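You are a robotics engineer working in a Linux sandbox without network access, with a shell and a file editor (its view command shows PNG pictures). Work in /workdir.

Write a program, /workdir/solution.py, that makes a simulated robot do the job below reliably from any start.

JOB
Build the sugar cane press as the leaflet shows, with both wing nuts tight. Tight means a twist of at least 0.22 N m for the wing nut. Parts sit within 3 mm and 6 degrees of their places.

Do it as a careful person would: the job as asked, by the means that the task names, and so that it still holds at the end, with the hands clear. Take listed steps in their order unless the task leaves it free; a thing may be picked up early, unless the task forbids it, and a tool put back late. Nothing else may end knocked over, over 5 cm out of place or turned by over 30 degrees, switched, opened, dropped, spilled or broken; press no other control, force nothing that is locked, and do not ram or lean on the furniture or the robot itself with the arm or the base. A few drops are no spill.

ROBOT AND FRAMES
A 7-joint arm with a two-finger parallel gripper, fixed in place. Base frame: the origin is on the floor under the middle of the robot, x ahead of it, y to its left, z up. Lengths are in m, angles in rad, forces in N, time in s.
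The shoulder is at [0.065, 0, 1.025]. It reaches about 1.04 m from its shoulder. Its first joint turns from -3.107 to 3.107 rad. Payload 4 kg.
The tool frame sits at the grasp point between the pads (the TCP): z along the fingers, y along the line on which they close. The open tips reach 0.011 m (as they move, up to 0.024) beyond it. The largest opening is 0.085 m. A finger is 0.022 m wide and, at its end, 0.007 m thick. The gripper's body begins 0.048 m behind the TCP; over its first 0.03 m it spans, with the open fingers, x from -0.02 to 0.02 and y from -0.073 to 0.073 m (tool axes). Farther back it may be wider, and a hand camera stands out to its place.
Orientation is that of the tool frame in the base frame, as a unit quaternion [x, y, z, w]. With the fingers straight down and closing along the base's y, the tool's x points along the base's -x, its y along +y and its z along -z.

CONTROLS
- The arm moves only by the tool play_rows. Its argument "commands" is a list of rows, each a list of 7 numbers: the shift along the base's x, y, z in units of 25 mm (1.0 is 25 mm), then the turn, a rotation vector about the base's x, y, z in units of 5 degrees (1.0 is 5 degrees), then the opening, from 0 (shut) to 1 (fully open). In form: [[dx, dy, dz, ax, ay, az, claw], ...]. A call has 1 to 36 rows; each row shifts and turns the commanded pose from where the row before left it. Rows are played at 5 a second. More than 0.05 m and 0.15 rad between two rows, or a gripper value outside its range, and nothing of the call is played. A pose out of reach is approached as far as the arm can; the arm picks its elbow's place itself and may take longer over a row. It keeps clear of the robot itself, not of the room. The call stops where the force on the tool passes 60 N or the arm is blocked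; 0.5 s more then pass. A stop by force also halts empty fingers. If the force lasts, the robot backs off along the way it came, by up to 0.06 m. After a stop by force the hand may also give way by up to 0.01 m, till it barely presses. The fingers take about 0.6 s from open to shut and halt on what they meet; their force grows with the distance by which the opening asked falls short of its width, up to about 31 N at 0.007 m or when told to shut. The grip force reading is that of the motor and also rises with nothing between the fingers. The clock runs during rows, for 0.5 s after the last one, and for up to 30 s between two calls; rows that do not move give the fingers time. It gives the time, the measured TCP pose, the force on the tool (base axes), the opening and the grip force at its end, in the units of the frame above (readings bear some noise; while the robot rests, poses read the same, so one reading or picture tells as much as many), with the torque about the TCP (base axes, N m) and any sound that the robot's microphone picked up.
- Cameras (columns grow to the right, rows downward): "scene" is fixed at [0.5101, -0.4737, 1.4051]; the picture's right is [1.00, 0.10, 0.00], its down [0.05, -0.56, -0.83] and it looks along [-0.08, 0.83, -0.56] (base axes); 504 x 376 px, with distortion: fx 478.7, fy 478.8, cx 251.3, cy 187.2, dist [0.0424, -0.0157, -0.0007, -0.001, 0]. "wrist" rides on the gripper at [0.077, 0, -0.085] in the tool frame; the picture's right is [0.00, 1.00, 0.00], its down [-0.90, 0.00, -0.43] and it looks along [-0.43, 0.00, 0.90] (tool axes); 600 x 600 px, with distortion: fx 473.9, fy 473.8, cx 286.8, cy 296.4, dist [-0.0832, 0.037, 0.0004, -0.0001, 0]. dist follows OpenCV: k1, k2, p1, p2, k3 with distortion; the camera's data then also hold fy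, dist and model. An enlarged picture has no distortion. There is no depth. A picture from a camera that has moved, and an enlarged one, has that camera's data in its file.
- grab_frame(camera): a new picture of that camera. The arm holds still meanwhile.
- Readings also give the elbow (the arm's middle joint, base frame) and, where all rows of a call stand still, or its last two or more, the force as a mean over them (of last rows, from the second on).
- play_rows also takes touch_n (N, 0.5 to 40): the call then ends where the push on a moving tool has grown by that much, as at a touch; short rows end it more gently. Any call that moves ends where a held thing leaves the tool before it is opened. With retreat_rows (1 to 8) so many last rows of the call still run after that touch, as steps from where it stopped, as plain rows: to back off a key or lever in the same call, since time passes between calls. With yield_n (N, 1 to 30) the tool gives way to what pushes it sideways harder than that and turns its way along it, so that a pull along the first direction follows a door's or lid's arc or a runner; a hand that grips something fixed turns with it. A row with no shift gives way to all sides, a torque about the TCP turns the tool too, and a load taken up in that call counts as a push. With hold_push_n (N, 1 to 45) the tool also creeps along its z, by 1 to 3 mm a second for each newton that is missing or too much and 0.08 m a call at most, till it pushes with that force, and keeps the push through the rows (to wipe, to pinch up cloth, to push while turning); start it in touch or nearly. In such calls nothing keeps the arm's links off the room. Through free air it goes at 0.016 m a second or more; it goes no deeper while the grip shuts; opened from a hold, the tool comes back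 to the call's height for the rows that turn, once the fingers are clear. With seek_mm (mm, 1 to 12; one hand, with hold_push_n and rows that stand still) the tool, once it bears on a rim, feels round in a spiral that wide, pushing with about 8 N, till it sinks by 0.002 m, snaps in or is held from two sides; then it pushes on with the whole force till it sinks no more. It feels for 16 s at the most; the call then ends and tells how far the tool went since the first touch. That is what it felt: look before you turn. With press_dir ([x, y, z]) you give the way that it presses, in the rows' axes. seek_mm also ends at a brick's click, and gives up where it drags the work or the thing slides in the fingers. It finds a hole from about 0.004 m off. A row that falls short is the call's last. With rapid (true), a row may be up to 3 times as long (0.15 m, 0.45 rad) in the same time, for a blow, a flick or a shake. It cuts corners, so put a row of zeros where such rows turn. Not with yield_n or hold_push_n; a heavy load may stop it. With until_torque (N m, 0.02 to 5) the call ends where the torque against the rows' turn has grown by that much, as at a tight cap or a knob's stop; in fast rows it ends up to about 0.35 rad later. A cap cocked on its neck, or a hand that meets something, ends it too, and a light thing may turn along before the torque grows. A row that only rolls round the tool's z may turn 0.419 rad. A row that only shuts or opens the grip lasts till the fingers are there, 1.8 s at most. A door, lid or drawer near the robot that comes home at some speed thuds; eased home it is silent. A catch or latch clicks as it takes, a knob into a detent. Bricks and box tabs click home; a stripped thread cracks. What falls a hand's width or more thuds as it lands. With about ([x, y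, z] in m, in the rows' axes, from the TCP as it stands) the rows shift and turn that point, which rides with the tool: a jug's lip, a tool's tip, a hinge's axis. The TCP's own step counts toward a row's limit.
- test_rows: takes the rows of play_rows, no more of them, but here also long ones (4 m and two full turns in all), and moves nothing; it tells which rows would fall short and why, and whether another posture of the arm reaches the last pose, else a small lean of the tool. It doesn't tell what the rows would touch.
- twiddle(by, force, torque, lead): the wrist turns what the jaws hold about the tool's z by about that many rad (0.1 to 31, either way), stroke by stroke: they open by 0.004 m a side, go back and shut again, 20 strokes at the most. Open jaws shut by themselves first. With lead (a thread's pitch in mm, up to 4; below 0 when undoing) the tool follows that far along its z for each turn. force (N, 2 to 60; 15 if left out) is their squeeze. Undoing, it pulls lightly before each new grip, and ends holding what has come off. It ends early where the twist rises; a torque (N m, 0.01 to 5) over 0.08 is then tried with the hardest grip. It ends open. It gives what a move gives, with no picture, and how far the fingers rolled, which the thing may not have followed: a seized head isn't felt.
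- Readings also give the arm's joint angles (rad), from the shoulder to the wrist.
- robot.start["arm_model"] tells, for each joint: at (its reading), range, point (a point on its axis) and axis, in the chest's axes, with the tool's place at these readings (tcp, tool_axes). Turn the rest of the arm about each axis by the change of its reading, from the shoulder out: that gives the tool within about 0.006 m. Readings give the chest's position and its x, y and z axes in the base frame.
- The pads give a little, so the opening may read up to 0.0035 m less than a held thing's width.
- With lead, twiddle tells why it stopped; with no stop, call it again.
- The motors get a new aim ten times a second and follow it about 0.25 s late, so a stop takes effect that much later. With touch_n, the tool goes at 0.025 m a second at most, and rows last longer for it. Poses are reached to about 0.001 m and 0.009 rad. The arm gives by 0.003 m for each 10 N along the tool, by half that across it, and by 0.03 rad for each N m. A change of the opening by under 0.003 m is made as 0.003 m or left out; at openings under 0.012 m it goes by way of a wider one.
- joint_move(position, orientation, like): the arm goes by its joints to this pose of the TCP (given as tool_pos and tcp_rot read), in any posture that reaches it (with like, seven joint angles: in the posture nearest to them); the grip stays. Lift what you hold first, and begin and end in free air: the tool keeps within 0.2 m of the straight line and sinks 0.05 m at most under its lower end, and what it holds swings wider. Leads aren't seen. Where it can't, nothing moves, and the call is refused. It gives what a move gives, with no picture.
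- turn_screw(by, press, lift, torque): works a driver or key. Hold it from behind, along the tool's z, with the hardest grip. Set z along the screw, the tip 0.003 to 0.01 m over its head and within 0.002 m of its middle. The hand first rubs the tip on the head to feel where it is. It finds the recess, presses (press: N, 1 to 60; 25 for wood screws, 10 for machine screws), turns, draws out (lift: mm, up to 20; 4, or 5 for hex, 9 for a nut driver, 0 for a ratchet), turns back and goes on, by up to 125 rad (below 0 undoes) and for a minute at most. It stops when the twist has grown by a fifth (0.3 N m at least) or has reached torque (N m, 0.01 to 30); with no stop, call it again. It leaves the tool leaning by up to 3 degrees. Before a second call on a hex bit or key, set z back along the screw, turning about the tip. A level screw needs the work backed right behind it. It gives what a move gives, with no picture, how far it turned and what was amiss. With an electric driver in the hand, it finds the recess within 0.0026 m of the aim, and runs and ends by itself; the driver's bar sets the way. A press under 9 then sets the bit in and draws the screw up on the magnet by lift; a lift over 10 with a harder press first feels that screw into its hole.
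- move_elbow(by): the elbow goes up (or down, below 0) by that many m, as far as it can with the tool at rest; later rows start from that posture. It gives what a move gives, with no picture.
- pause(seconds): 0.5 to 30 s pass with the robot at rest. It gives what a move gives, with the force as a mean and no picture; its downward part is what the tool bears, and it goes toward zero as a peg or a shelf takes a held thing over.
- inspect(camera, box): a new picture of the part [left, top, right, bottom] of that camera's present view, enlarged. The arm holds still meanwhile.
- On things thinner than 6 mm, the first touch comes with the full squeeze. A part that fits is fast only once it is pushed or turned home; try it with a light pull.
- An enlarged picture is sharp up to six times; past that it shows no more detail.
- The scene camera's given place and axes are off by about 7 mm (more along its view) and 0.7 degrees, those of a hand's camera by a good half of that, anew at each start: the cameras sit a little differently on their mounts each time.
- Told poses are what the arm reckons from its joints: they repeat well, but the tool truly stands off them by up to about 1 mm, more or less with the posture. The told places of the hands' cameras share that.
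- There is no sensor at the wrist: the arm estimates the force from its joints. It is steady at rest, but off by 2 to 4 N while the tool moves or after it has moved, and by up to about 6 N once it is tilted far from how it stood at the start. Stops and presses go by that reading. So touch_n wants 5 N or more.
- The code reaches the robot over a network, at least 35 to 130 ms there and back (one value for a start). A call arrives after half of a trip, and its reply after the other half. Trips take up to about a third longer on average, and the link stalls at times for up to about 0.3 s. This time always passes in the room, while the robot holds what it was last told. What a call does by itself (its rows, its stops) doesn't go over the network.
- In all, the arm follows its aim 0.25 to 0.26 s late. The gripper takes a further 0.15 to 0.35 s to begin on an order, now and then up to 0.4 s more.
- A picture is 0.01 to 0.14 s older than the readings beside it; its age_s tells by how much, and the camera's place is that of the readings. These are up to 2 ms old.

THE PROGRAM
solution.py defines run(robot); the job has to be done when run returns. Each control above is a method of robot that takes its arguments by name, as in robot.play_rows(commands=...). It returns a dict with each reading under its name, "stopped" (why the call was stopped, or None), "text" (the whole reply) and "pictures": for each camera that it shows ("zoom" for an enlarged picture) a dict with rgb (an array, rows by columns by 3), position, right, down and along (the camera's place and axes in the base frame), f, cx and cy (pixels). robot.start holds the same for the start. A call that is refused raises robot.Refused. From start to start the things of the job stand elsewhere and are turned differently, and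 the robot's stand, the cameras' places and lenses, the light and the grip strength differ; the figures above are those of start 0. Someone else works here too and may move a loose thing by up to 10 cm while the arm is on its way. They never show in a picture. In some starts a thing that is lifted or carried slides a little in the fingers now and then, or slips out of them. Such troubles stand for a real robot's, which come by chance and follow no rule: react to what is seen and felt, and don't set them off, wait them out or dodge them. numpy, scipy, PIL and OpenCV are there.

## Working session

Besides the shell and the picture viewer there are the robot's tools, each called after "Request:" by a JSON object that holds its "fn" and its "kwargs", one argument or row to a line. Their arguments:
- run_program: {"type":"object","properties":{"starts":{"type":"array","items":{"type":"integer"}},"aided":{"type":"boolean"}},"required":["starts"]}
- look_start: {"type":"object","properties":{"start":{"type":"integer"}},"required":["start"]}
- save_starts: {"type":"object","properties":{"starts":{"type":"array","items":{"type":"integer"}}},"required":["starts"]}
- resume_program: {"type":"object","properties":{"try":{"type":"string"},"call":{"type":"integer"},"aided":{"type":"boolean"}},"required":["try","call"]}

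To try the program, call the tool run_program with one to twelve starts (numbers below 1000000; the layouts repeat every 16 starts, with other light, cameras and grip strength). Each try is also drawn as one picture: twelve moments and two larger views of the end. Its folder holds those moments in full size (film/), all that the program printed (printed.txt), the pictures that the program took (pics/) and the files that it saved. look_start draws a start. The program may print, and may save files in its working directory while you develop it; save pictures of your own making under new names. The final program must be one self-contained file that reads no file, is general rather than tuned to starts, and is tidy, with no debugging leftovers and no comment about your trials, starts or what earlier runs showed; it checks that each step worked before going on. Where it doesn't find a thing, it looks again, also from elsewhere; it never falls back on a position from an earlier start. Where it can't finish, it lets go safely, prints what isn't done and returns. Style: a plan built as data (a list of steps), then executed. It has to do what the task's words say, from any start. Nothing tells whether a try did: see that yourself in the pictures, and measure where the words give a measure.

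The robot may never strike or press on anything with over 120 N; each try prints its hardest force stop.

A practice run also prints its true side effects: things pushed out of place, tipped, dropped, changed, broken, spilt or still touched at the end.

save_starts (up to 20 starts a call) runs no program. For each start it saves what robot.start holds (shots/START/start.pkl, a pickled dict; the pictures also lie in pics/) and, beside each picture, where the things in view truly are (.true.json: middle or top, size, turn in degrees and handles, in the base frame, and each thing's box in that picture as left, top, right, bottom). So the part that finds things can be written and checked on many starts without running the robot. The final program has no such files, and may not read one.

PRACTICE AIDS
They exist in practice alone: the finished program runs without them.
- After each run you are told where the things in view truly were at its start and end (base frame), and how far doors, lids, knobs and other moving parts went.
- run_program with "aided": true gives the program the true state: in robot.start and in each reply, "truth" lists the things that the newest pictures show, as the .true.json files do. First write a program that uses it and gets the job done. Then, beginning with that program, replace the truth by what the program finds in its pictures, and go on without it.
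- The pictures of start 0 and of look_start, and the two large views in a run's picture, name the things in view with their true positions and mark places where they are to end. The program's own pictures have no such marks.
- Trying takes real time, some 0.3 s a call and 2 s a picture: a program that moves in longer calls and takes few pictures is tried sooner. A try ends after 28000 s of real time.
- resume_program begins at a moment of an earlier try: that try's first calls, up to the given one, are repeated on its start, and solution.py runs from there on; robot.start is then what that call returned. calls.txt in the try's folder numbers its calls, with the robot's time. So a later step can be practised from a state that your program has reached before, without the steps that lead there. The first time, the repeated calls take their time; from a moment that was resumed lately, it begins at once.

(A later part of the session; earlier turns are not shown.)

```bash
cd /workdir && cat src/60_scout.py
```

```text
# ---------------------------------------------------------------- finding things
USUAL_TABLE_HEIGHT = 0.75


def sample(image, pixels):
    """The picture's values at these pixels, zero outside it."""
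    flat = np.clip(pixels, -9, 9999).astype(np.float32).reshape(-1, pixels.shape[-2], 2)
    return cv2.remap(image.astype(np.float32), flat, None, cv2.INTER_LINEAR).reshape(pixels.shape[:-1])


def straightened(picture):
    K = np.array([[picture["f"], 0, picture["cx"]], [0, picture["f"], picture["cy"]], [0, 0, 1]])
    return View(dict(picture, rgb=cv2.undistort(picture["rgb"], K, np.array(picture["dist"]))), Camera())


def find_board(views, height=USUAL_TABLE_HEIGHT):
    """The rectangle of the board's size, within reach, that holds the most green; None if it is not the board."""
    cell, best = 0.0065, (0.0, None)
    size = np.round((SHAPES["board"].high - SHAPES["board"].low)[:2] / cell).astype(int)
    line = np.arange(-1.1, 1.1, cell)
    grid = np.stack([*np.meshgrid(line, line), np.full((len(line), len(line)), height)], -1)
    green = np.max([sample(np.isin(v.colours, (GREEN, GREENISH)), v.project(grid)) for v in views], 0)
    for yaw in np.arange(0, 180, 1.0) * DEG:
        share = cv2.blur(sample(green, ((grid @ rz(yaw).T)[..., :2] - line[0]) / cell), tuple(size.tolist()))
        share *= norm(grid[..., :2], axis=-1) < 0.72
        at = np.unravel_index(share.argmax(), share.shape)
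        if share[at] > best[0]:
            best = share[at], pose(rz(yaw) @ grid[at], rz(yaw + np.pi * (grid[at][1] < 0)))
    board = fit(Thing("board", best[1]), views, (12, 8, 5), sure=RESTING) if best[0] > 0.4 else None
    return board if board and board.score > REAL else None


def find_leaflet(board, views):
    """The bright sheet that leans behind the board; None if there is none."""
    sheet = SHAPES["leaflet"].solids[0]
    rim = along_loop(sheet.loops[0], 0.035)[0]
    inward = 0.013 * unit(sheet.loops[0].mean(0) - rim)
    rings = [apply(sheet.frame, np.c_[rim + side * inward, np.zeros(len(rim))]) for side in (1, -1)]
    places = np.stack(np.meshgrid(np.arange(-0.6, 0.6, 0.014), np.arange(0.15, 0.45, 0.012), -BOARD_THICKNESS), -1)
    places, bright, best = places.reshape(-1, 1, 3), [chroma(v.rgb)[2] for v in views], (0.12, None)
    for yaw in np.arange(-30, 31, 4) * DEG:
        marks = 0
        for view, image in zip(views, bright):
            inner, outer = (view.project(apply(board.T, places + ring @ rz(yaw).T)) for ring in rings)
            step = np.clip(sample(image, inner) - sample(image, outer), -0.2, 0.5)
            marks = marks + (step * view.shows(outer) * sample(view.colours == GREY, inner)).mean(1)
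        if marks.max() > best[0]:
            best = marks.max(), board.T @ pose(places[marks.argmax(), 0], rz(yaw))
    return None if best[1] is None else fit(Thing("leaflet", best[1]), views, (16, 10), sure=RESTING)


def find_table_edge(board, views):
    """How far in front of the board's middle the table ends."""
    reach = np.arange(0.185, 0.45, 0.002)
    grid = apply(board.T, np.stack(np.meshgrid(np.linspace(-0.4, 0.4, 40), -reach, -BOARD_THICKNESS), -1)[:, :, 0])
    wood = np.sum([sample(v.colours == WOOD, v.project(grid)).sum(1) for v in views], 0)
    return reach[np.argmax(np.r_[wood[:-1] < 0.5 * wood[:5].max(), True])]


# For each kind: its colours, the main one first, and how it may lie, as (tilts, count of yaws, spins) in degrees.
COLOURS = {"base": (RED, GREY), "plate": (RED,), "bar": (RED, WOOD), "bush": (BRASS,), "gear": (GREY,),
           "roller": (GREY, GREENISH), "nut": (GREY, GREENISH)}
STEADY_TILTS = {"bush": (0, 68, 90, 180), "roller": (0, 90), "gear": (0, 180), "nut": (0, 90, 125), "bar": (0, 90)}
STANCES = {
    "base": [((0,), 60, (0,))],
    "plate": [((0,), 60, (0,))],
    "bar": [((0, 90), 60, (0,))],
    "bush": [((0, 180), 1, (0,)), ((25, 45, 68, 90, 115, 150), 18, (0,))],
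    "roller": [((0,), 1, (0, 30, 60)), ((15, 30, 45, 60, 75, 90, 105), 40, (0,))],
    "gear": [((0,), 1, (0, 6, 11, 17)), ((15, 28, 45, 65), 15, (0, 7.5, 15))],
    "nut": [((0, 180), 1, range(0, 180, 12)), ((25, 50, 72, 90, 110, 130), 24, (0, 22, -22, 55, -55, 90))],
}


@lru_cache(None)
def stances(kind):
    """The rotations in which such a thing is looked for, and the height of its middle in each."""
    shape = SHAPES[kind]
    turns = np.array([rz(2 * np.pi * k / yaws) @ rx(tilt * DEG) @ rz(spin * DEG) for tilts, yaws, spins in STANCES[kind]
                      for tilt in tilts for k in range(yaws) for spin in spins])
    return turns, ((shape.middle - shape.points) @ turns[:, 2].T).max(0)


@lru_cache(None)
def sketch(kind, side):
    """Some edges that such a thing shows to that side, measured from its middle."""
    shape = SHAPES[kind]
    eye = shape.middle + 0.4 * unit(np.array(side, float))
    p, t = shape.lines(eye)
    shown = np.flatnonzero(~shape.hides(p, eye) & (np.abs((t * unit(p - eye)).sum(1)) < 0.9))
    shown = shown[np.linspace(0, len(shown) - 1, 110).astype(int)]
    return p[shown] - shape.middle, t[shown]


def guesses(view, kind, pixel, ground, count):
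    """The poses near that pixel in which the picture's edges look most like such a thing."""
    shape, window, bins = SHAPES[kind], 13, 8
    gx, gy, shrink = view.slopes(shape.radius / 20 / view.pixel_size(view.on_plane(pixel, ground + 0.02)))
    angles = np.arange(bins) * np.pi / bins
    maps = np.array([edge_strength(gx, gy, np.cos(a), np.sin(a))[0] for a in angles])
    tinted = cv2.warpAffine(np.isin(view.colours, COLOURS[kind]).astype(np.float32), np.eye(2, 3) / shrink, gx.shape[1::-1])
    maps = (maps - 0.5 * maps.mean(0) + 0.3) * cv2.dilate(cv2.blur(tinted, (2, 2)), np.ones((3, 3)))
    pad, side = 4 * window, 2 * window + 1
    tiles = np.lib.stride_tricks.sliding_window_view(np.pad(maps, [(0, 0), (pad, pad), (pad, pad)]), (side, side), (1, 2))
    found = []
    for R, height in zip(*stances(kind)):
        middle = view.on_plane(pixel, ground + height)
        p, t = sketch(kind, tuple(np.round(5 * unit(view.eye - middle) @ R).astype(int)))
        at, normal = view.normals(middle + p @ R.T, t @ R.T)
        x, y = np.clip(np.round(at / shrink).astype(int) + pad - window, 0, np.array(tiles.shape[2:0:-1]) - 1).T
        marks = tiles[np.round(np.arctan2(normal[:, 1], normal[:, 0]) * bins / np.pi).astype(int) % bins, y, x].mean(0)
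        shift = (np.array(np.unravel_index(marks.argmax(), marks.shape))[::-1] - window) * shrink
        found.append((marks.max(), pose(view.on_plane(pixel + shift, ground + height) - R @ shape.middle, R)))
    found.sort(key=lambda guess: -guess[0])
    chosen = []
    for _, T in found[:12 * count]:
        if len(chosen) < count and all(norm(rotvec(T @ inv(other))) > 20 * DEG for other in chosen):
            chosen.append(T)
    return chosen


def filling(view, thing, others, fussy=True):
    """How well its colour fills the thing's outline and stays out of a band round it, and the share of it in sight."""
    at = view.project(thing.points)
    cell = thing.shape.radius / 24 / view.pixel_size(thing.middle)
    grid = np.stack(np.meshgrid(*[np.arange(a - 4 * cell, b + 4 * cell, cell)[:150] for a, b in zip(at.min(0), at.max(0))]), -1)
    pixels, low = grid.reshape(-1, 2), thing.middle[2] - thing.shape.radius
    own = view.covered(pixels, [thing], low).reshape(grid.shape[:2]).astype(np.uint8)
    band = cv2.dilate(own, np.ones((7, 7))) > cv2.dilate(own, np.ones((3, 3)))
    own, band, shown = own.ravel() > 0, band.ravel(), view.shows(pixels)
    blockers = [t for t in [view.hand, *others] if t is not None]
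    alike = [t for t in others if COLOURS[thing.kind][0] in COLOURS.get(t.kind, ())]
    seen = own & shown & ~view.covered(pixels, blockers, thing.middle[2])
    band &= shown & ~view.covered(pixels, blockers[:1] + alike, low)
    if not seen.any():
        return 0.0, 0.0
    colour = view.colours[tuple(np.clip(pixels.astype(int)[:, ::-1], 0, np.array(view.colours.shape) - 1).T)]
    spilt = (colour[band] == COLOURS[thing.kind][0]).sum() / max(band.sum(), 1)
    return np.isin(colour[seen], COLOURS[thing.kind]).mean() - 0.6 * fussy * spilt, seen.sum() / own.sum()


def likeness(view, thing, others=()):
    """From 0 to 1: how well the picture bears out a fitted thing, by its edges and its colour."""
    fill, shown = filling(view, thing, others)
    return thing.score * max(fill, 0.01) * min(1, shown / 0.6)


def search(views, kind, pixel, ground, others, also=()):
    """The best pose for such a thing near that pixel of the first view; its merit is 0.3 or more if it is real."""
    r = SHAPES[kind].radius / MM
    sure = FREE if len(views) > 1 else LEVEL if r > 80 else SINGLE_VIEW
    found = [fit(Thing(kind, T), views, (r / 5, r / 10), others, sure)
             for T in [*also, *guesses(views[0], kind, pixel, ground, 7)]]
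    found = sorted(found, key=lambda thing: -thing.score)[:3]
    for thing in found:
        fit(thing, views, (min(r / 10, 4), min(r / 16, 2)), others, sure)
        steady = min(abs(tilt_of(thing.T) / DEG - tilt) for tilt in STEADY_TILTS.get(kind, (0,))) < 7
        edge_on = kind == "gear" and abs(unit(views[0].eye - thing.middle) @ thing.T[:3, 2]) < 0.4
        thing.merit = likeness(views[0], thing, others) * (0 if edge_on else 1 if steady else 0.8)
    return max(found, key=lambda thing: thing.merit)


def aimed(arm, point, direction, distance, heading):
    """The tool's pose from which the hand camera sees the point along about that direction."""
    level, eye = rz(heading) @ DOWN, point - distance * direction
    for _ in range(5):
        R = swing(level @ arm.mount[:3, 2], unit(point - eye)) @ level
        T = arm.within_reach(pose(eye - R @ arm.mount[:3, 3], R))
        eye = (T @ arm.mount)[:3, 3]
    return T


def vantage(arm, bench, point, direction, distance):
    """The handiest pose for looking at the point along that direction, or None."""
    direction, options = unit(np.array(direction, float)), []
    for heading in np.arange(0, 360, 20) * DEG:
        T = aimed(arm, point, direction, distance, heading)
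        if arm.reaches(T):
            q, astray = arm.joints(T), norm((T @ arm.mount)[:3, 3] - point + distance * direction)
            options.append((20 * astray + 0.25 * abs(q[6] - arm.q[6]) + 0.1 * q[6] ** 2 + (q[5] - 1.1) ** 2
                            + tilt_of(T @ pose(R=DOWN)) ** 2, T))
    options.sort(key=lambda option: option[0])
    return next((T for _, T in options if bench.hand_room(T, OPEN) > 0.02), None)


def sharpen(thing, views, others):
    """Fits the thing closely in each of the turns in which it looks nearly the same, and keeps the best."""
    r, best = thing.shape.radius / MM, []
    for turn in LOOKALIKES.get(thing.kind, (0,)):
        best.append(fit(Thing(thing.kind, thing.T @ pose(R=rz(turn * DEG))), views, (min(r / 10, 3), 1.2), others))
    best = max(best, key=lambda option: option.score)
    flip = pose(UP * 2 * thing.shape.middle[2], ry(np.pi)) if thing.kind in ("gear", "plate") and best.T[2, 2] < 0 else pose()
    thing.T, thing.score = best.T @ flip, best.score


REAL, SHARP, CERTAIN = 0.22, 0.32, 0.4
LOOKALIKES = {"gear": (0, 22.5, 45, 67.5), "plate": (0, 180), "base": (0, 180), "roller": (0, 30, 60)}
BASE_FEET = 0.0052
# Where to look for parts: a point on the board and the slant of the line of sight, both in the board's axes.
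STATIONS = [((-0.36, 0.03), (0, 0.2)), ((0, 0.03), (0, 0.2)), ((0.36, 0.03), (0, 0.2)), ((0.3, 0.03), (0.5, 0.1)),
            ((0.03, 0.03), (-0.5, 0.15)), ((-0.3, 0.03), (-0.4, 0.1))]
FURTHER_STATIONS = [((x, y), (slant * side, 0.25)) for y, slant in ((-0.16, 0.55), (0.14, 0.3)) for side in (1, -1)
                    for x in (-0.48 * side, -0.22 * side, 0.05 * side, 0.32 * side)]


class Scout:
    """Keeps the bench up to date from the hand camera's pictures."""

    def __init__(self, arm):
        self.arm, self.bench, self.phantoms = arm, None, []

    @property
    def base(self):
        return self.bench.built[0]

    def go(self, T, load=np.zeros((0, 3))):
        """Takes the hand to a pose, by a new way wherever it falls behind; tells whether it got there.

        With the hand empty, the elbow is righted on the way whenever it has drifted aside.
        """
        arm = self.arm
        for _ in range(5):
            way = route(arm, self.bench, T, load)
            for leg in (way[i:i + 12] for i in range(0, len(way), 12)):
                if arm.follow(*leg):
                    raise Trouble("the hand was stopped on its way")
                behind, by_mast = not arm.is_at(leg[-1]), max(arm.q[0], arm.joints(T)[0]) > MAST[0][1]
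                drifted = abs(arm.q[2]) > 0.35 or arm.q[2] > 0.15 and by_mast
                if (drifted or behind) and not len(load) and self.bench.hand_room(arm.T, OPEN, 0.07) > 0.06:
                    arm.jump(arm.T)
                if behind:
                    break
            else:
                return True
        return False

    def visit(self, stations):
        """Goes to each of the stations that can be reached."""
        for at, slant in stations:
            board = self.bench.board.T
            T = vantage(self.arm, self.bench, apply(board, [*at, 0]), board[:3, :3] @ [*slant, -1], 0.47)
            if T is not None:
                far = abs(wrap(self.arm.joints(T)[0] - self.arm.q[0])) > 0.7 and self.arm.T[2, 3] > self.bench.top + 0.34
                if not (far and self.arm.jump(T)):
                    self.go(T)
                yield

    def find_bench(self):
        """Finds the board and the leaflet roughly, with the scene camera or else with the hand's."""
        arm = self.arm
        T = turned(arm.T, rz(min(MAST[0][0] - arm.joints(arm.T)[0], 0)), arm.shoulder)
        arm.jump(shifted(T, UP * (USUAL_TABLE_HEIGHT + 0.37 - T[2, 3])))
        views = [straightened(arm.robot.start["pictures"]["scene"])]
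        board = find_board(views)
        for azimuth in np.array([60, 20, -20, -60]) * DEG if board is None else ():
            if arm.jump(tool_pose(arm.shoulder + rz(azimuth) @ [0.45, 0, 0.2], azimuth + np.pi / 2)):
                views.append(arm.look())
                board = find_board(views[1:])
        if board is None:
            raise Trouble("the board is not in sight")
        self.bench = Bench(board)
        self.bench.fixed += filter(None, [find_leaflet(board, views)])
        return views[0]

    def circle_base(self):
        """Pictures of the base from five sides."""
        arm, middle = self.arm, self.base.middle
        azimuth = np.arctan2(*(middle - arm.shoulder)[1::-1])
        for heading, pitch, side in ((50, -20, 1), (110, 10, -1), (180, 35, 1), (250, 10, 1), (310, -20, -1)):
            R = rz(azimuth + heading * DEG) @ ry(pitch * DEG) @ DOWN
            T = arm.within_reach(pose(middle + R @ ([0, side * 0.06, 0] - apply(arm.mount, [0, 0, 0.32])), R))
            if self.bench.hand_room(T, OPEN) > 0.01:
                self.go(T)
                yield arm.look(middle, 0.15)

    def get_bearings(self):
        """Finds the base, learns from it how the hand camera sits, and then places the board and the leaflet well."""
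        scene, views, arm = self.find_bench(), [], self.arm
        for _ in self.visit(STATIONS + FURTHER_STATIONS):
            if not views:
                arm.camera.balance(arm.look())
            views.append(self.scan((RED,)))
            if self.bench.built and len(views) > 2:
                break
        else:
            raise Trouble("the base is not in sight")
        base = self.base
        round_base = list(self.circle_base())
        arm.mount = mean_pose(arm.told_mounts)
        calibrate(arm.camera, arm.mount, sight_fingers(arm.mount, views[:4]), base, round_base)
        board = find_board(views, base.T[2, 3] - BASE_FEET) or self.bench.board
        leaflet = find_leaflet(board, views + [scene])
        self.bench = Bench(board)
        self.bench.fixed += filter(None, [leaflet])
        self.bench.built, self.bench.front = [base], find_table_edge(board, views)

    def carry_press(self, T):
        change = T @ inv(self.base.T)
        for thing in self.bench.built:
            thing.T = change @ thing.T

    def track_base(self, view, held=()):
        """Moves the press to where the picture shows it, if that is close by; tells whether it is."""
        seen = fit(Thing("base", self.base.T), [view], (4, 2, 0.8), [*held, *self.bench.around(self.base)], RESTING)
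        if seen.score > 0.4:
            self.carry_press(seen.T)
        return seen.score > 0.4

    def refind_base(self, view, held=()):
        """Looks for the press farther from where it stood."""
        was = self.base.T
        found = search([view], "base", view.project(self.base.middle), was[2, 3], list(held))
        self.carry_press(pose([*found.T[:2, 3], was[2, 3]], rz(yaw_of(was) + wrap(yaw_of(found.T) - yaw_of(was), np.pi))))
        if not self.track_base(view, held):
            self.carry_press(was)

    def watch_base(self, view):
        """Checks that the press still stands where it did, if the picture has it well in sight."""
        base, others = self.base, self.bench.around(self.base)
        if view.shows(view.project(base.points)).mean() > 0.6 and filling(view, base, [])[1] > 0.5:
            seen = fit(Thing("base", base.T), [view], (4, 2), others, RESTING)
            if seen.score < 0.3 or norm(seen.middle - base.middle) > 3 * MM:
                self.refind_base(view)

    def look_down_at(self, point):
        T = vantage(self.arm, self.bench, point, [*(0.2 * unit((point - self.arm.shoulder)[:2])), -1], 0.36)
        if T is not None:
            self.go(T)
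            self.scan()

    def survey(self, wanted):
        """Looks over the table, from more places if not all the wanted kinds turn up."""
        for n, _ in enumerate(self.visit(STATIONS + FURTHER_STATIONS)):
            self.scan()
            if n > 1:
                for doubtful in [t for t in self.bench.loose if t.merit < CERTAIN]:
                    with suppress(Trouble):
                        self.study(doubtful)
                if not Counter(wanted) - Counter(t.kind for t in self.bench.loose if t.merit >= CERTAIN):
                    break

    def close_in(self, thing):
        """Brings the camera to where it has a clear, near view of the thing."""
        arm, options, others = self.arm, [], self.bench.around(thing)
        distance, points = 0.22 + 0.8 * thing.shape.radius, thing.points[::7]
        for azimuth in np.arange(0, 360, 45) * DEG:
            T = vantage(arm, self.bench, thing.middle, rz(azimuth) @ [0.45, 0, -1], distance)
            if T is not None:
                eye = (T @ arm.mount)[:3, 3]
                hidden = np.any([np.zeros(len(points))] + [t.hides(points, eye) for t in others], 0).mean()
                astray, q7 = abs(norm(eye - thing.middle) - distance), arm.joints(T)[6]
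                options.append((5 * hidden + 10 * astray + 0.1 * abs(q7 - arm.q[6]) + tilt_of(T @ pose(R=DOWN)), azimuth, T))
        if not options:
            raise Trouble(f"there is no way to look at the {thing.kind}")
        self.go(min(options)[2])

    def look_closely(self, thing):
        """Enlarged pictures of the thing from either side of where the hand is."""
        arm, start, views = self.arm, self.arm.T, []
        for side in (-1, 1):
            shifts = (arm.within_reach(shifted(start, start[:3, 1] * side * d)) for d in (0.075, 0.05, 0.025))
            self.go(next((T for T in shifts if self.bench.hand_room(T, OPEN) > 0.015), start))
            views.append(arm.look(thing.middle, 1.3 * thing.shape.radius + 0.008))
        return views

    def study(self, part):
        """Finds out exactly how a loose part lies; returns it, or what has been found in its place."""
        bench, middle, kind = self.bench, part.middle, part.kind
        self.close_in(part)
        self.scan()
        part = min((t for t in bench.loose if t.kind == kind), key=lambda t: norm(t.middle - middle), default=None)
        if part is None or norm(part.middle - middle) > 0.03:
            raise Trouble(f"the {kind} is not where it was seen")
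        views, others = self.look_closely(part), bench.around(part)
        found = search(views, kind, views[0].project(part.middle), part.points[:, 2].min(), others, [part.T])
        sharpen(found, views, others)
        if found.merit < 0.8 * REAL or found.score < SHARP:
            bench.loose.remove(part)
            self.phantoms.append(middle)
            raise Trouble(f"what looked like a {kind} is none")
        part.T, part.score, part.merit = found.T, found.score, max(found.merit, CERTAIN)
        self.settle(part, part.middle + UP, 2.5 * MM)
        return part

    def ground_at(self, view, pixel):
        """The height of whatever fixed or built thing lies behind this pixel."""
        ray = view.on_plane(pixel, self.bench.top + np.arange(40, -1, -1)[:, None] * 0.004)
        hit = np.min([t.distance(ray) for t in [self.bench.board] + self.bench.built], 0) < 2 * MM
        return ray[hit.argmax(), 2] if hit.any() else self.bench.top - BOARD_THICKNESS

    def settle(self, thing, eye, most):
        """Slides a thing along the line from the eye till it rests on the board or table, if it is that near to it."""
        points = thing.points
        on_board = self.bench.board.distance(points * [1, 1, 0] + UP * self.bench.board.middle[2]) < -0.5 * MM
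        above = (points[:, 2] - self.bench.top + BOARD_THICKNESS * ~on_board).min()
        if -BOARD_THICKNESS - 2 * MM < above < most and thing.shape.radius < 0.08:
            ray = thing.middle - eye
            thing.T = shifted(thing.T, -ray * above / ray[2])

    def unexplained(self, view, colour):
        """Where on the table the picture, at half its size, has that colour and no known thing to account for it."""
        colours, bench = view.colours[::2, ::2], self.bench
        pixels = 2 * np.stack(np.meshgrid(*map(np.arange, colours.shape[::-1])), -1)
        table = bench.top - BOARD_THICKNESS
        x, y, _ = np.moveaxis(apply(inv(bench.board.T), view.on_plane(pixels, table)), -1, 0)
        mask = (colours == colour) & (np.abs(x) < 0.75) & (y < 0.5) & (y > (4 if colour == GREY else -40) * MM - bench.front)
        if colour == GREY:
            top = cv2.morphologyEx(np.isin(colours, (GREEN, WOOD)).astype(np.uint8), cv2.MORPH_OPEN, np.ones((5, 5)))
            if top.any():
                cv2.fillConvexPoly(top, cv2.convexHull(cv2.findNonZero(top)), 1)
            mask &= cv2.erode(top, np.ones((3, 3))) > 0
        left = mask.astype(np.uint8)
        for things, margin in (([t for t in bench.things if colour in COLOURS.get(t.kind, ())], 3),
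                               ([view.hand] + [t for t in bench.fixed if t.kind == "leaflet"], 11)):
            known = np.zeros(mask.shape, np.uint8)
            known[mask] = view.covered(pixels[mask], things, table - MM)
            left[cv2.dilate(known, np.ones((margin, margin))) > 0] = 0
        return left

    def identify(self, view, pixel, kinds):
        """The thing of one of these kinds that lies at this pixel, or None."""
        ground, found = self.ground_at(view, pixel), []
        for kind in kinds:
            radius = SHAPES[kind].radius
            at = view.on_plane(pixel, ground + min(radius / 2, 0.03))
            close = view if radius > 0.08 else self.arm.look(at, 1.7 * radius)
            others = [t for t in self.bench.things if t is not self.bench.board and norm(t.middle - at) < t.shape.radius + 0.1]
            thing = search([close], kind, close.project(at), ground, others)
            self.settle(thing, close.eye, BOARD_THICKNESS + 2 * MM)
            twins = [t for t in others if t.kind in COLOURS
                     and (t.distance(thing.points).min() < -4 * MM or norm(t.middle - thing.middle) < 0.015)]
            doubted = any(norm(thing.middle - place) < 0.02 for place in self.phantoms)
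            if thing.merit > (CERTAIN if doubted else REAL) and not twins:
                found.append(thing)
                if thing.merit > 2 * REAL:
                    break
        return max(found, key=lambda thing: thing.merit, default=None)

    def kinds_for(self, colour, area):
        """What a patch of that colour and area (mm^2) could be, the likeliest first."""
        if colour == RED:
            known = {t.kind for t in self.bench.things}
            kinds = ("base", "plate") if area > 12000 else ("plate", "bar", "base") if area > 5000 else ("bar", "plate")
            return [kind for kind in kinds if kind not in known and area > 1200]
        if colour == BRASS:
            return ["bush"] if area > 120 else []
        return ["gear", "roller"] if area > 1100 else ["nut", "gear", "roller"] if area > 500 else ["nut"] * int(area > 60)

    def still_there(self, thing):
        view, others = self.arm.look(thing.middle, 1.7 * thing.shape.radius), self.bench.around(thing)
        seen = fit(Thing(thing.kind, thing.T), [view], (4, 2), others, STEADY)
        plain = seen.score * filling(view, seen, others)[0] > 0.7 * REAL or thing.merit >= CERTAIN and seen.score > 0.25
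        return plain and norm(seen.middle - thing.middle) < 5 * MM

    def scan(self, colours=(RED, BRASS, GREY)):
        """Forgets loose things that are no longer where they were, and adds those that are new in sight."""
        view, bench = self.arm.look(), self.bench
        if bench.built and len(colours) > 1:
            self.watch_base(view)
        for thing in list(bench.loose):
            if view.shows(view.project(thing.middle)):
                fill, shown = filling(view, thing, bench.around(thing), thing.merit < CERTAIN)
                if shown > (0.7 if thing.merit >= CERTAIN else 0.5) and fill < 0.6 and not self.still_there(thing):
                    bench.loose.remove(thing)
        for colour in colours:
            tried, mask = np.zeros(view.colours[::2, ::2].shape, np.uint8), self.unexplained(view, colour)
            for _ in range(25):
                blobs = cv2.morphologyEx(mask * (1 - tried), cv2.MORPH_OPEN, np.ones((2, 2)))
                blobs = cv2.morphologyEx(blobs, cv2.MORPH_CLOSE, np.ones((3, 3)))
                count, labels, stats, middles = cv2.connectedComponentsWithStats(blobs)
                if count == 1:
                    break
                k = 1 + stats[1:, 4].argmax()
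                cell = 2 * view.pixel_size(view.on_plane(2 * middles[k], bench.top)) / MM
                spots = np.argwhere(labels == k)[:, ::-1]
                span = {RED: 150, BRASS: 18, GREY: 35}[colour] / cell
                for _ in range(6):
                    centre = spots[norm(spots - middles[k], axis=1).argmin()]
                    middles[k] = spots[norm(spots - centre, axis=1) < span].mean(0)
                kinds = self.kinds_for(colour, stats[k, 4] * cell ** 2)
                thing = self.identify(view, 2 * middles[k], kinds)
                if thing:
                    (bench.built if thing.kind == "base" else bench.loose).append(thing)
                    mask = self.unexplained(view, colour)
                else:
                    tried[tuple(spots[norm(spots - middles[k], axis=1) < 1.3 * span].T[::-1])] = 1
        return view
```

```bash
cd /workdir && cat src/70_handler.py
```

```text
# ---------------------------------------------------------------- taking and putting down
class Handler:
    """Takes loose parts, carries them and puts them down."""

    def __init__(self, arm, scout):
        self.arm, self.scout = arm, scout
        self.held, self.width, self.doubts = None, 0.0, []

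    @property
    def bench(self):
        return self.scout.bench

    @property
    def load(self):
        """The held part where it is now."""
        return Thing(self.held.kind, self.arm.T @ self.held.T)

    @property
    def grip(self):
        return Grip(inv(self.held.T), self.width)

    def check_hold(self):
        if self.held and abs(self.arm.gap - self.width + 1 * MM) > 4 * MM:
            kind, self.held = self.held.kind, None
            raise Trouble(f"the {kind} is not in the fingers")

    def move(self, *poses, **options):
        stopped = self.arm.follow(*poses, **options)
        self.check_hold()
        if stopped and "touch_n" not in options:
            raise Trouble("the hand was stopped on its way")

    def travel(self, T):
        try:
            arrived = self.scout.go(T, self.held.points[::3]) if self.held else self.scout.go(T)
        finally:
            self.check_hold()
        if not arrived:
            raise Trouble("the arm does not reach where it has to go")

    def tool_at(self, S, rise):
        """The tool's pose that holds the part that far above pose S."""
        S = shifted(S, UP * rise)
        return self.arm.leaning(S @ self.grip.T, S[:3, 3], 0.0)

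    def picture(self, thing):
        return self.arm.look(thing.middle, 1.25 * thing.shape.radius + 0.005)

    def sight_load(self):
        """Sees how the part sits in the fingers: as before, slid down or swung about the pads. Tells whether it has moved."""
        view = self.picture(self.load)
        T, load = self.arm.T, self.load
        pads = apply(T, UP * (fingertip(self.width) - 7 * MM))
        options = [fit(self.load, [view], (2, 1.2, 0.8), sure=HELD)]
        for angle in np.arange(-72, 73, 12) * DEG if norm(load.middle - pads) > 0.02 and load.kind == "roller" else (0,):
            swung = Thing(load.kind, turned(load.T, rot(T[:3, 1] * angle), pads))
            slips = [turn * np.r_[np.cross(axis, swung.middle - pads), axis] for turn, axis in zip((0.03, 0.15, 0.03), T[:3, :3].T)]
            slips.append(np.r_[way_out(T), 0, 0, 0] * 3 * MM * (load.kind != "bar"))
            options.append(fit(swung, [view], (6, 3, 1.5, 0.8), sure=HELD, slips=slips))
        seen = max(options, key=lambda thing: likeness(view, thing) * (1.4 if thing is options[0] else 1))
        self.held.T = inv(T) @ seen.T
        return norm(seen.points - load.points, axis=1).max() > 8 * MM

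    def lift_clear(self):
        """Lifts the held part off whatever of the press reaches into it."""
        load, press = self.load, np.concatenate([t.points for t in self.bench.built])
        flat = apply(inv(load.T), press)[:, :2]
        within = ((flat > load.shape.low[:2]) & (flat < load.shape.high[:2])).all(1)
        rise = press[within, 2].max(initial=0) + 0.008 - load.points[:, 2].min()
        if rise > 0 and tilt_of(load.T) < 20 * DEG:
            self.move(self.tool_at(load.T, rise), step=0.006)

    def reach_round(self, part, grip):
        """Brings the open fingers round a part, with a last look at it on the way; returns the pose aimed at."""
        arm, bench = self.arm, self.bench
        arm.asked_gap = grip.opening
        T = part.T @ grip.T
        out = way_out(T)
        self.travel(arm.within_reach(shifted(T, out * 0.035)))
        view = self.picture(part)
        seen = fit(Thing(part.kind, part.T), [view], (4, 2, 1.2), bench.around(part), STEADY)
        ray, weights = unit(seen.middle - view.eye), np.array([1, 1, 36])
        seen.T = shifted(seen.T, -ray * ((seen.middle - part.middle) * weights @ ray) / (ray * weights @ ray))
        if seen.score < 0.5 * part.score or norm(seen.middle - part.middle) > 4 * MM:
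            raise Trouble(f"the {part.kind} is not where it was seen")
        pads = apply(T, UP * fingertip(grip.width))
        shift = apply(seen.T @ inv(part.T), pads) - pads
        T, part.T = shifted(T, shift), shifted(part.T, shift)
        self.move(arm.within_reach(shifted(T, out * 0.014)), step=0.012)
        self.move(T, step=0.003, touch_n=8)
        if (arm.T - T)[:3, 3] @ out > 3 * MM:
            raise Trouble(f"the fingers met something beside the {part.kind}")
        return T

    def pick(self, part, grip):
        arm, bench, T = self.arm, self.bench, self.reach_round(part, grip)
        out = way_out(T)
        bench.loose.remove(part)
        if bench.hand_room(shifted(T, -out * 0.8 * MM), grip.width) < 0:
            growth = (fingertip(grip.width) - fingertip(grip.opening)) * -T[2, 2]
            self.move(shifted(T, -out * (growth + 3 * MM)), step=0.001, touch_n=6)
            self.move(shifted(arm.T, out * (growth + 0.3 * MM)))
        arm.grip(0)
        centred = shifted(part.T, T[:3, 1] * (T[:3, 1] @ (arm.T - T)[:3, 3]))
        self.held, self.width = Thing(part.kind, inv(arm.T) @ centred), grip.width
        self.check_hold()
        self.move(arm.within_reach(shifted(arm.T, out * 0.012)), step=0.006)
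        self.move(arm.within_reach(shifted(arm.T, out * 0.024)), step=0.012)
        lever = norm((part.middle - apply(T, UP * fingertip(grip.width)))[:2])
        if lever > 0.025:
            self.move(*column(arm, arm.T, arm.T[2, 3] + 1.6 * lever), step=0.01)
        self.sight_load()
        self.lift_clear()

    def draw_off(self):
        arm = self.arm
        self.move(arm.within_reach(shifted(arm.T, way_out(arm.T) * 0.012)), step=0.006)
        self.move(arm.within_reach(shifted(arm.T, way_out(arm.T) * 0.035)), step=0.018)

    def release(self):
        """Lets go; a part that lies on the lower finger may first slide down to the board between barely open pads."""
        arm, self.held = self.arm, None
        if way_from_under(arm.T).any():
            self.move(shifted(arm.T, -UP * MM))
            arm.grip(self.width + 1 * MM)
            arm.grip(self.width + 4 * MM)
            self.move(shifted(arm.T, way_from_under(arm.T) + UP * 2.5 * MM), step=0.002)
        else:
            arm.grip(self.width + 2 * PLAYS[-1])
        self.draw_off()

    def put_down(self, *ups):
        """Puts the held part on a free place of the board, with the first of these sides up for which there is one."""
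        arm, bench, kind = self.arm, self.bench, self.held.kind
        for _ in range(3):
            spots = free_spots(arm, bench, self.load.middle)
            P = next((P for up in ups if (P := resting(arm, bench, kind, self.grip, up, spots)) is not None), None)
            if P is None:
                raise Trouble(f"there is no place to put the {kind} down")
            self.travel(arm.within_reach(shifted(P @ self.grip.T, UP * 0.025)))
            if not self.sight_load():
                break
        self.move(self.tool_at(P, 8 * MM), step=0.01)
        self.move(self.tool_at(P, -3 * MM), step=0.0015, touch_n=6)
        self.release()
        part = Thing(kind, pose([*P[:2, 3], bench.top], rz(yaw_of(P))) if tilt_of(P) < 45 * DEG else P)
        bench.loose.append(part)
        return part

    def set_aside(self):
        """Puts the held part down upright, or else in any way in which it can rest."""
        self.lift_clear()
        self.sight_load()
        self.put_down(*(up for _, up in sorted(rests(self.held.kind, self.grip.T), key=lambda rest: rest[0])),
                      -self.grip.T[:3, 2])

    def failures_at(self, part):
        return sum(norm(part.middle - place) < 0.02 for place in self.doubts)

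    def choose(self, kind):
        """The loose part of this kind that lies on the press, or else the one that looks the easiest to take."""
        def bother(part):
            on_press = part.points[:, 2].min() > self.bench.top + 6 * MM and self.scout.base.distance(part.points).min() < 0.1
            return (2 * self.failures_at(part) + tilt_of(part.T) + norm(part.middle - self.scout.base.middle)
                    + 2 * (part.merit < CERTAIN) - 4 * on_press)
        return min((t for t in self.bench.loose if t.kind == kind), key=bother, default=None)

    def make_room(self, part):
        """Moves a loose part that lies close to this one elsewhere; tells whether there was one that could be moved."""
        gaps = {other: other.distance(part.points).min() for other in self.bench.loose if other is not part}
        for other in sorted(gaps, key=gaps.get):
            if gaps[other] < 0.04 and other in self.bench.loose:
                other = self.scout.study(other)
                self.bench.awkward.append(other.middle)
                if plan := plan_taking(self.arm, self.bench, other, None):
                    self.pick(other, plan[0])
                    self.put_down(plan[1])
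                    return True
        return False

    def drag(self, part):
        """Draws a part that is hemmed in a little way toward more room; tells whether there was a way to."""
        arm, plan = self.arm, plan_dragging(self.arm, self.bench, part)
        if plan:
            grip, shift = plan
            self.bench.awkward.append(part.middle)
            start = self.reach_round(part, grip)
            arm.grip(0)
            self.move(shifted(start, shift + UP * MM), step=0.005, touch_n=12)
            part.T, self.width = shifted(part.T, (arm.T - start)[:3, 3]), grip.width
            self.release()
        return bool(plan)

    def fetch(self, kind, seat):
        """Ends holding a part of this kind in a grip that suits the seat, having regripped it as often as need be."""
        part = self.choose(kind)
        if part is None:
            raise Trouble(f"no {kind} is in sight")
        for _ in range(6):
            self.arm.asked_gap = OPEN
            self.doubts.append(part.middle)
            part = self.scout.study(part)
            plan = plan_taking(self.arm, self.bench, part, seat)
            if plan is None:
                if self.failures_at(part) > 1 and (self.make_room(part) or self.drag(part)):
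                    continue
                raise Trouble(f"there is no way to take the {kind}")
            grip, up = plan
            self.pick(part, grip)
            self.doubts.pop()
            if up is None:
                return
            if tilt_of(part.T) < 10 * DEG:
                self.bench.awkward.append(part.middle)
            part = self.put_down(up)
        raise Trouble(f"the {kind} won't stand upright")
```

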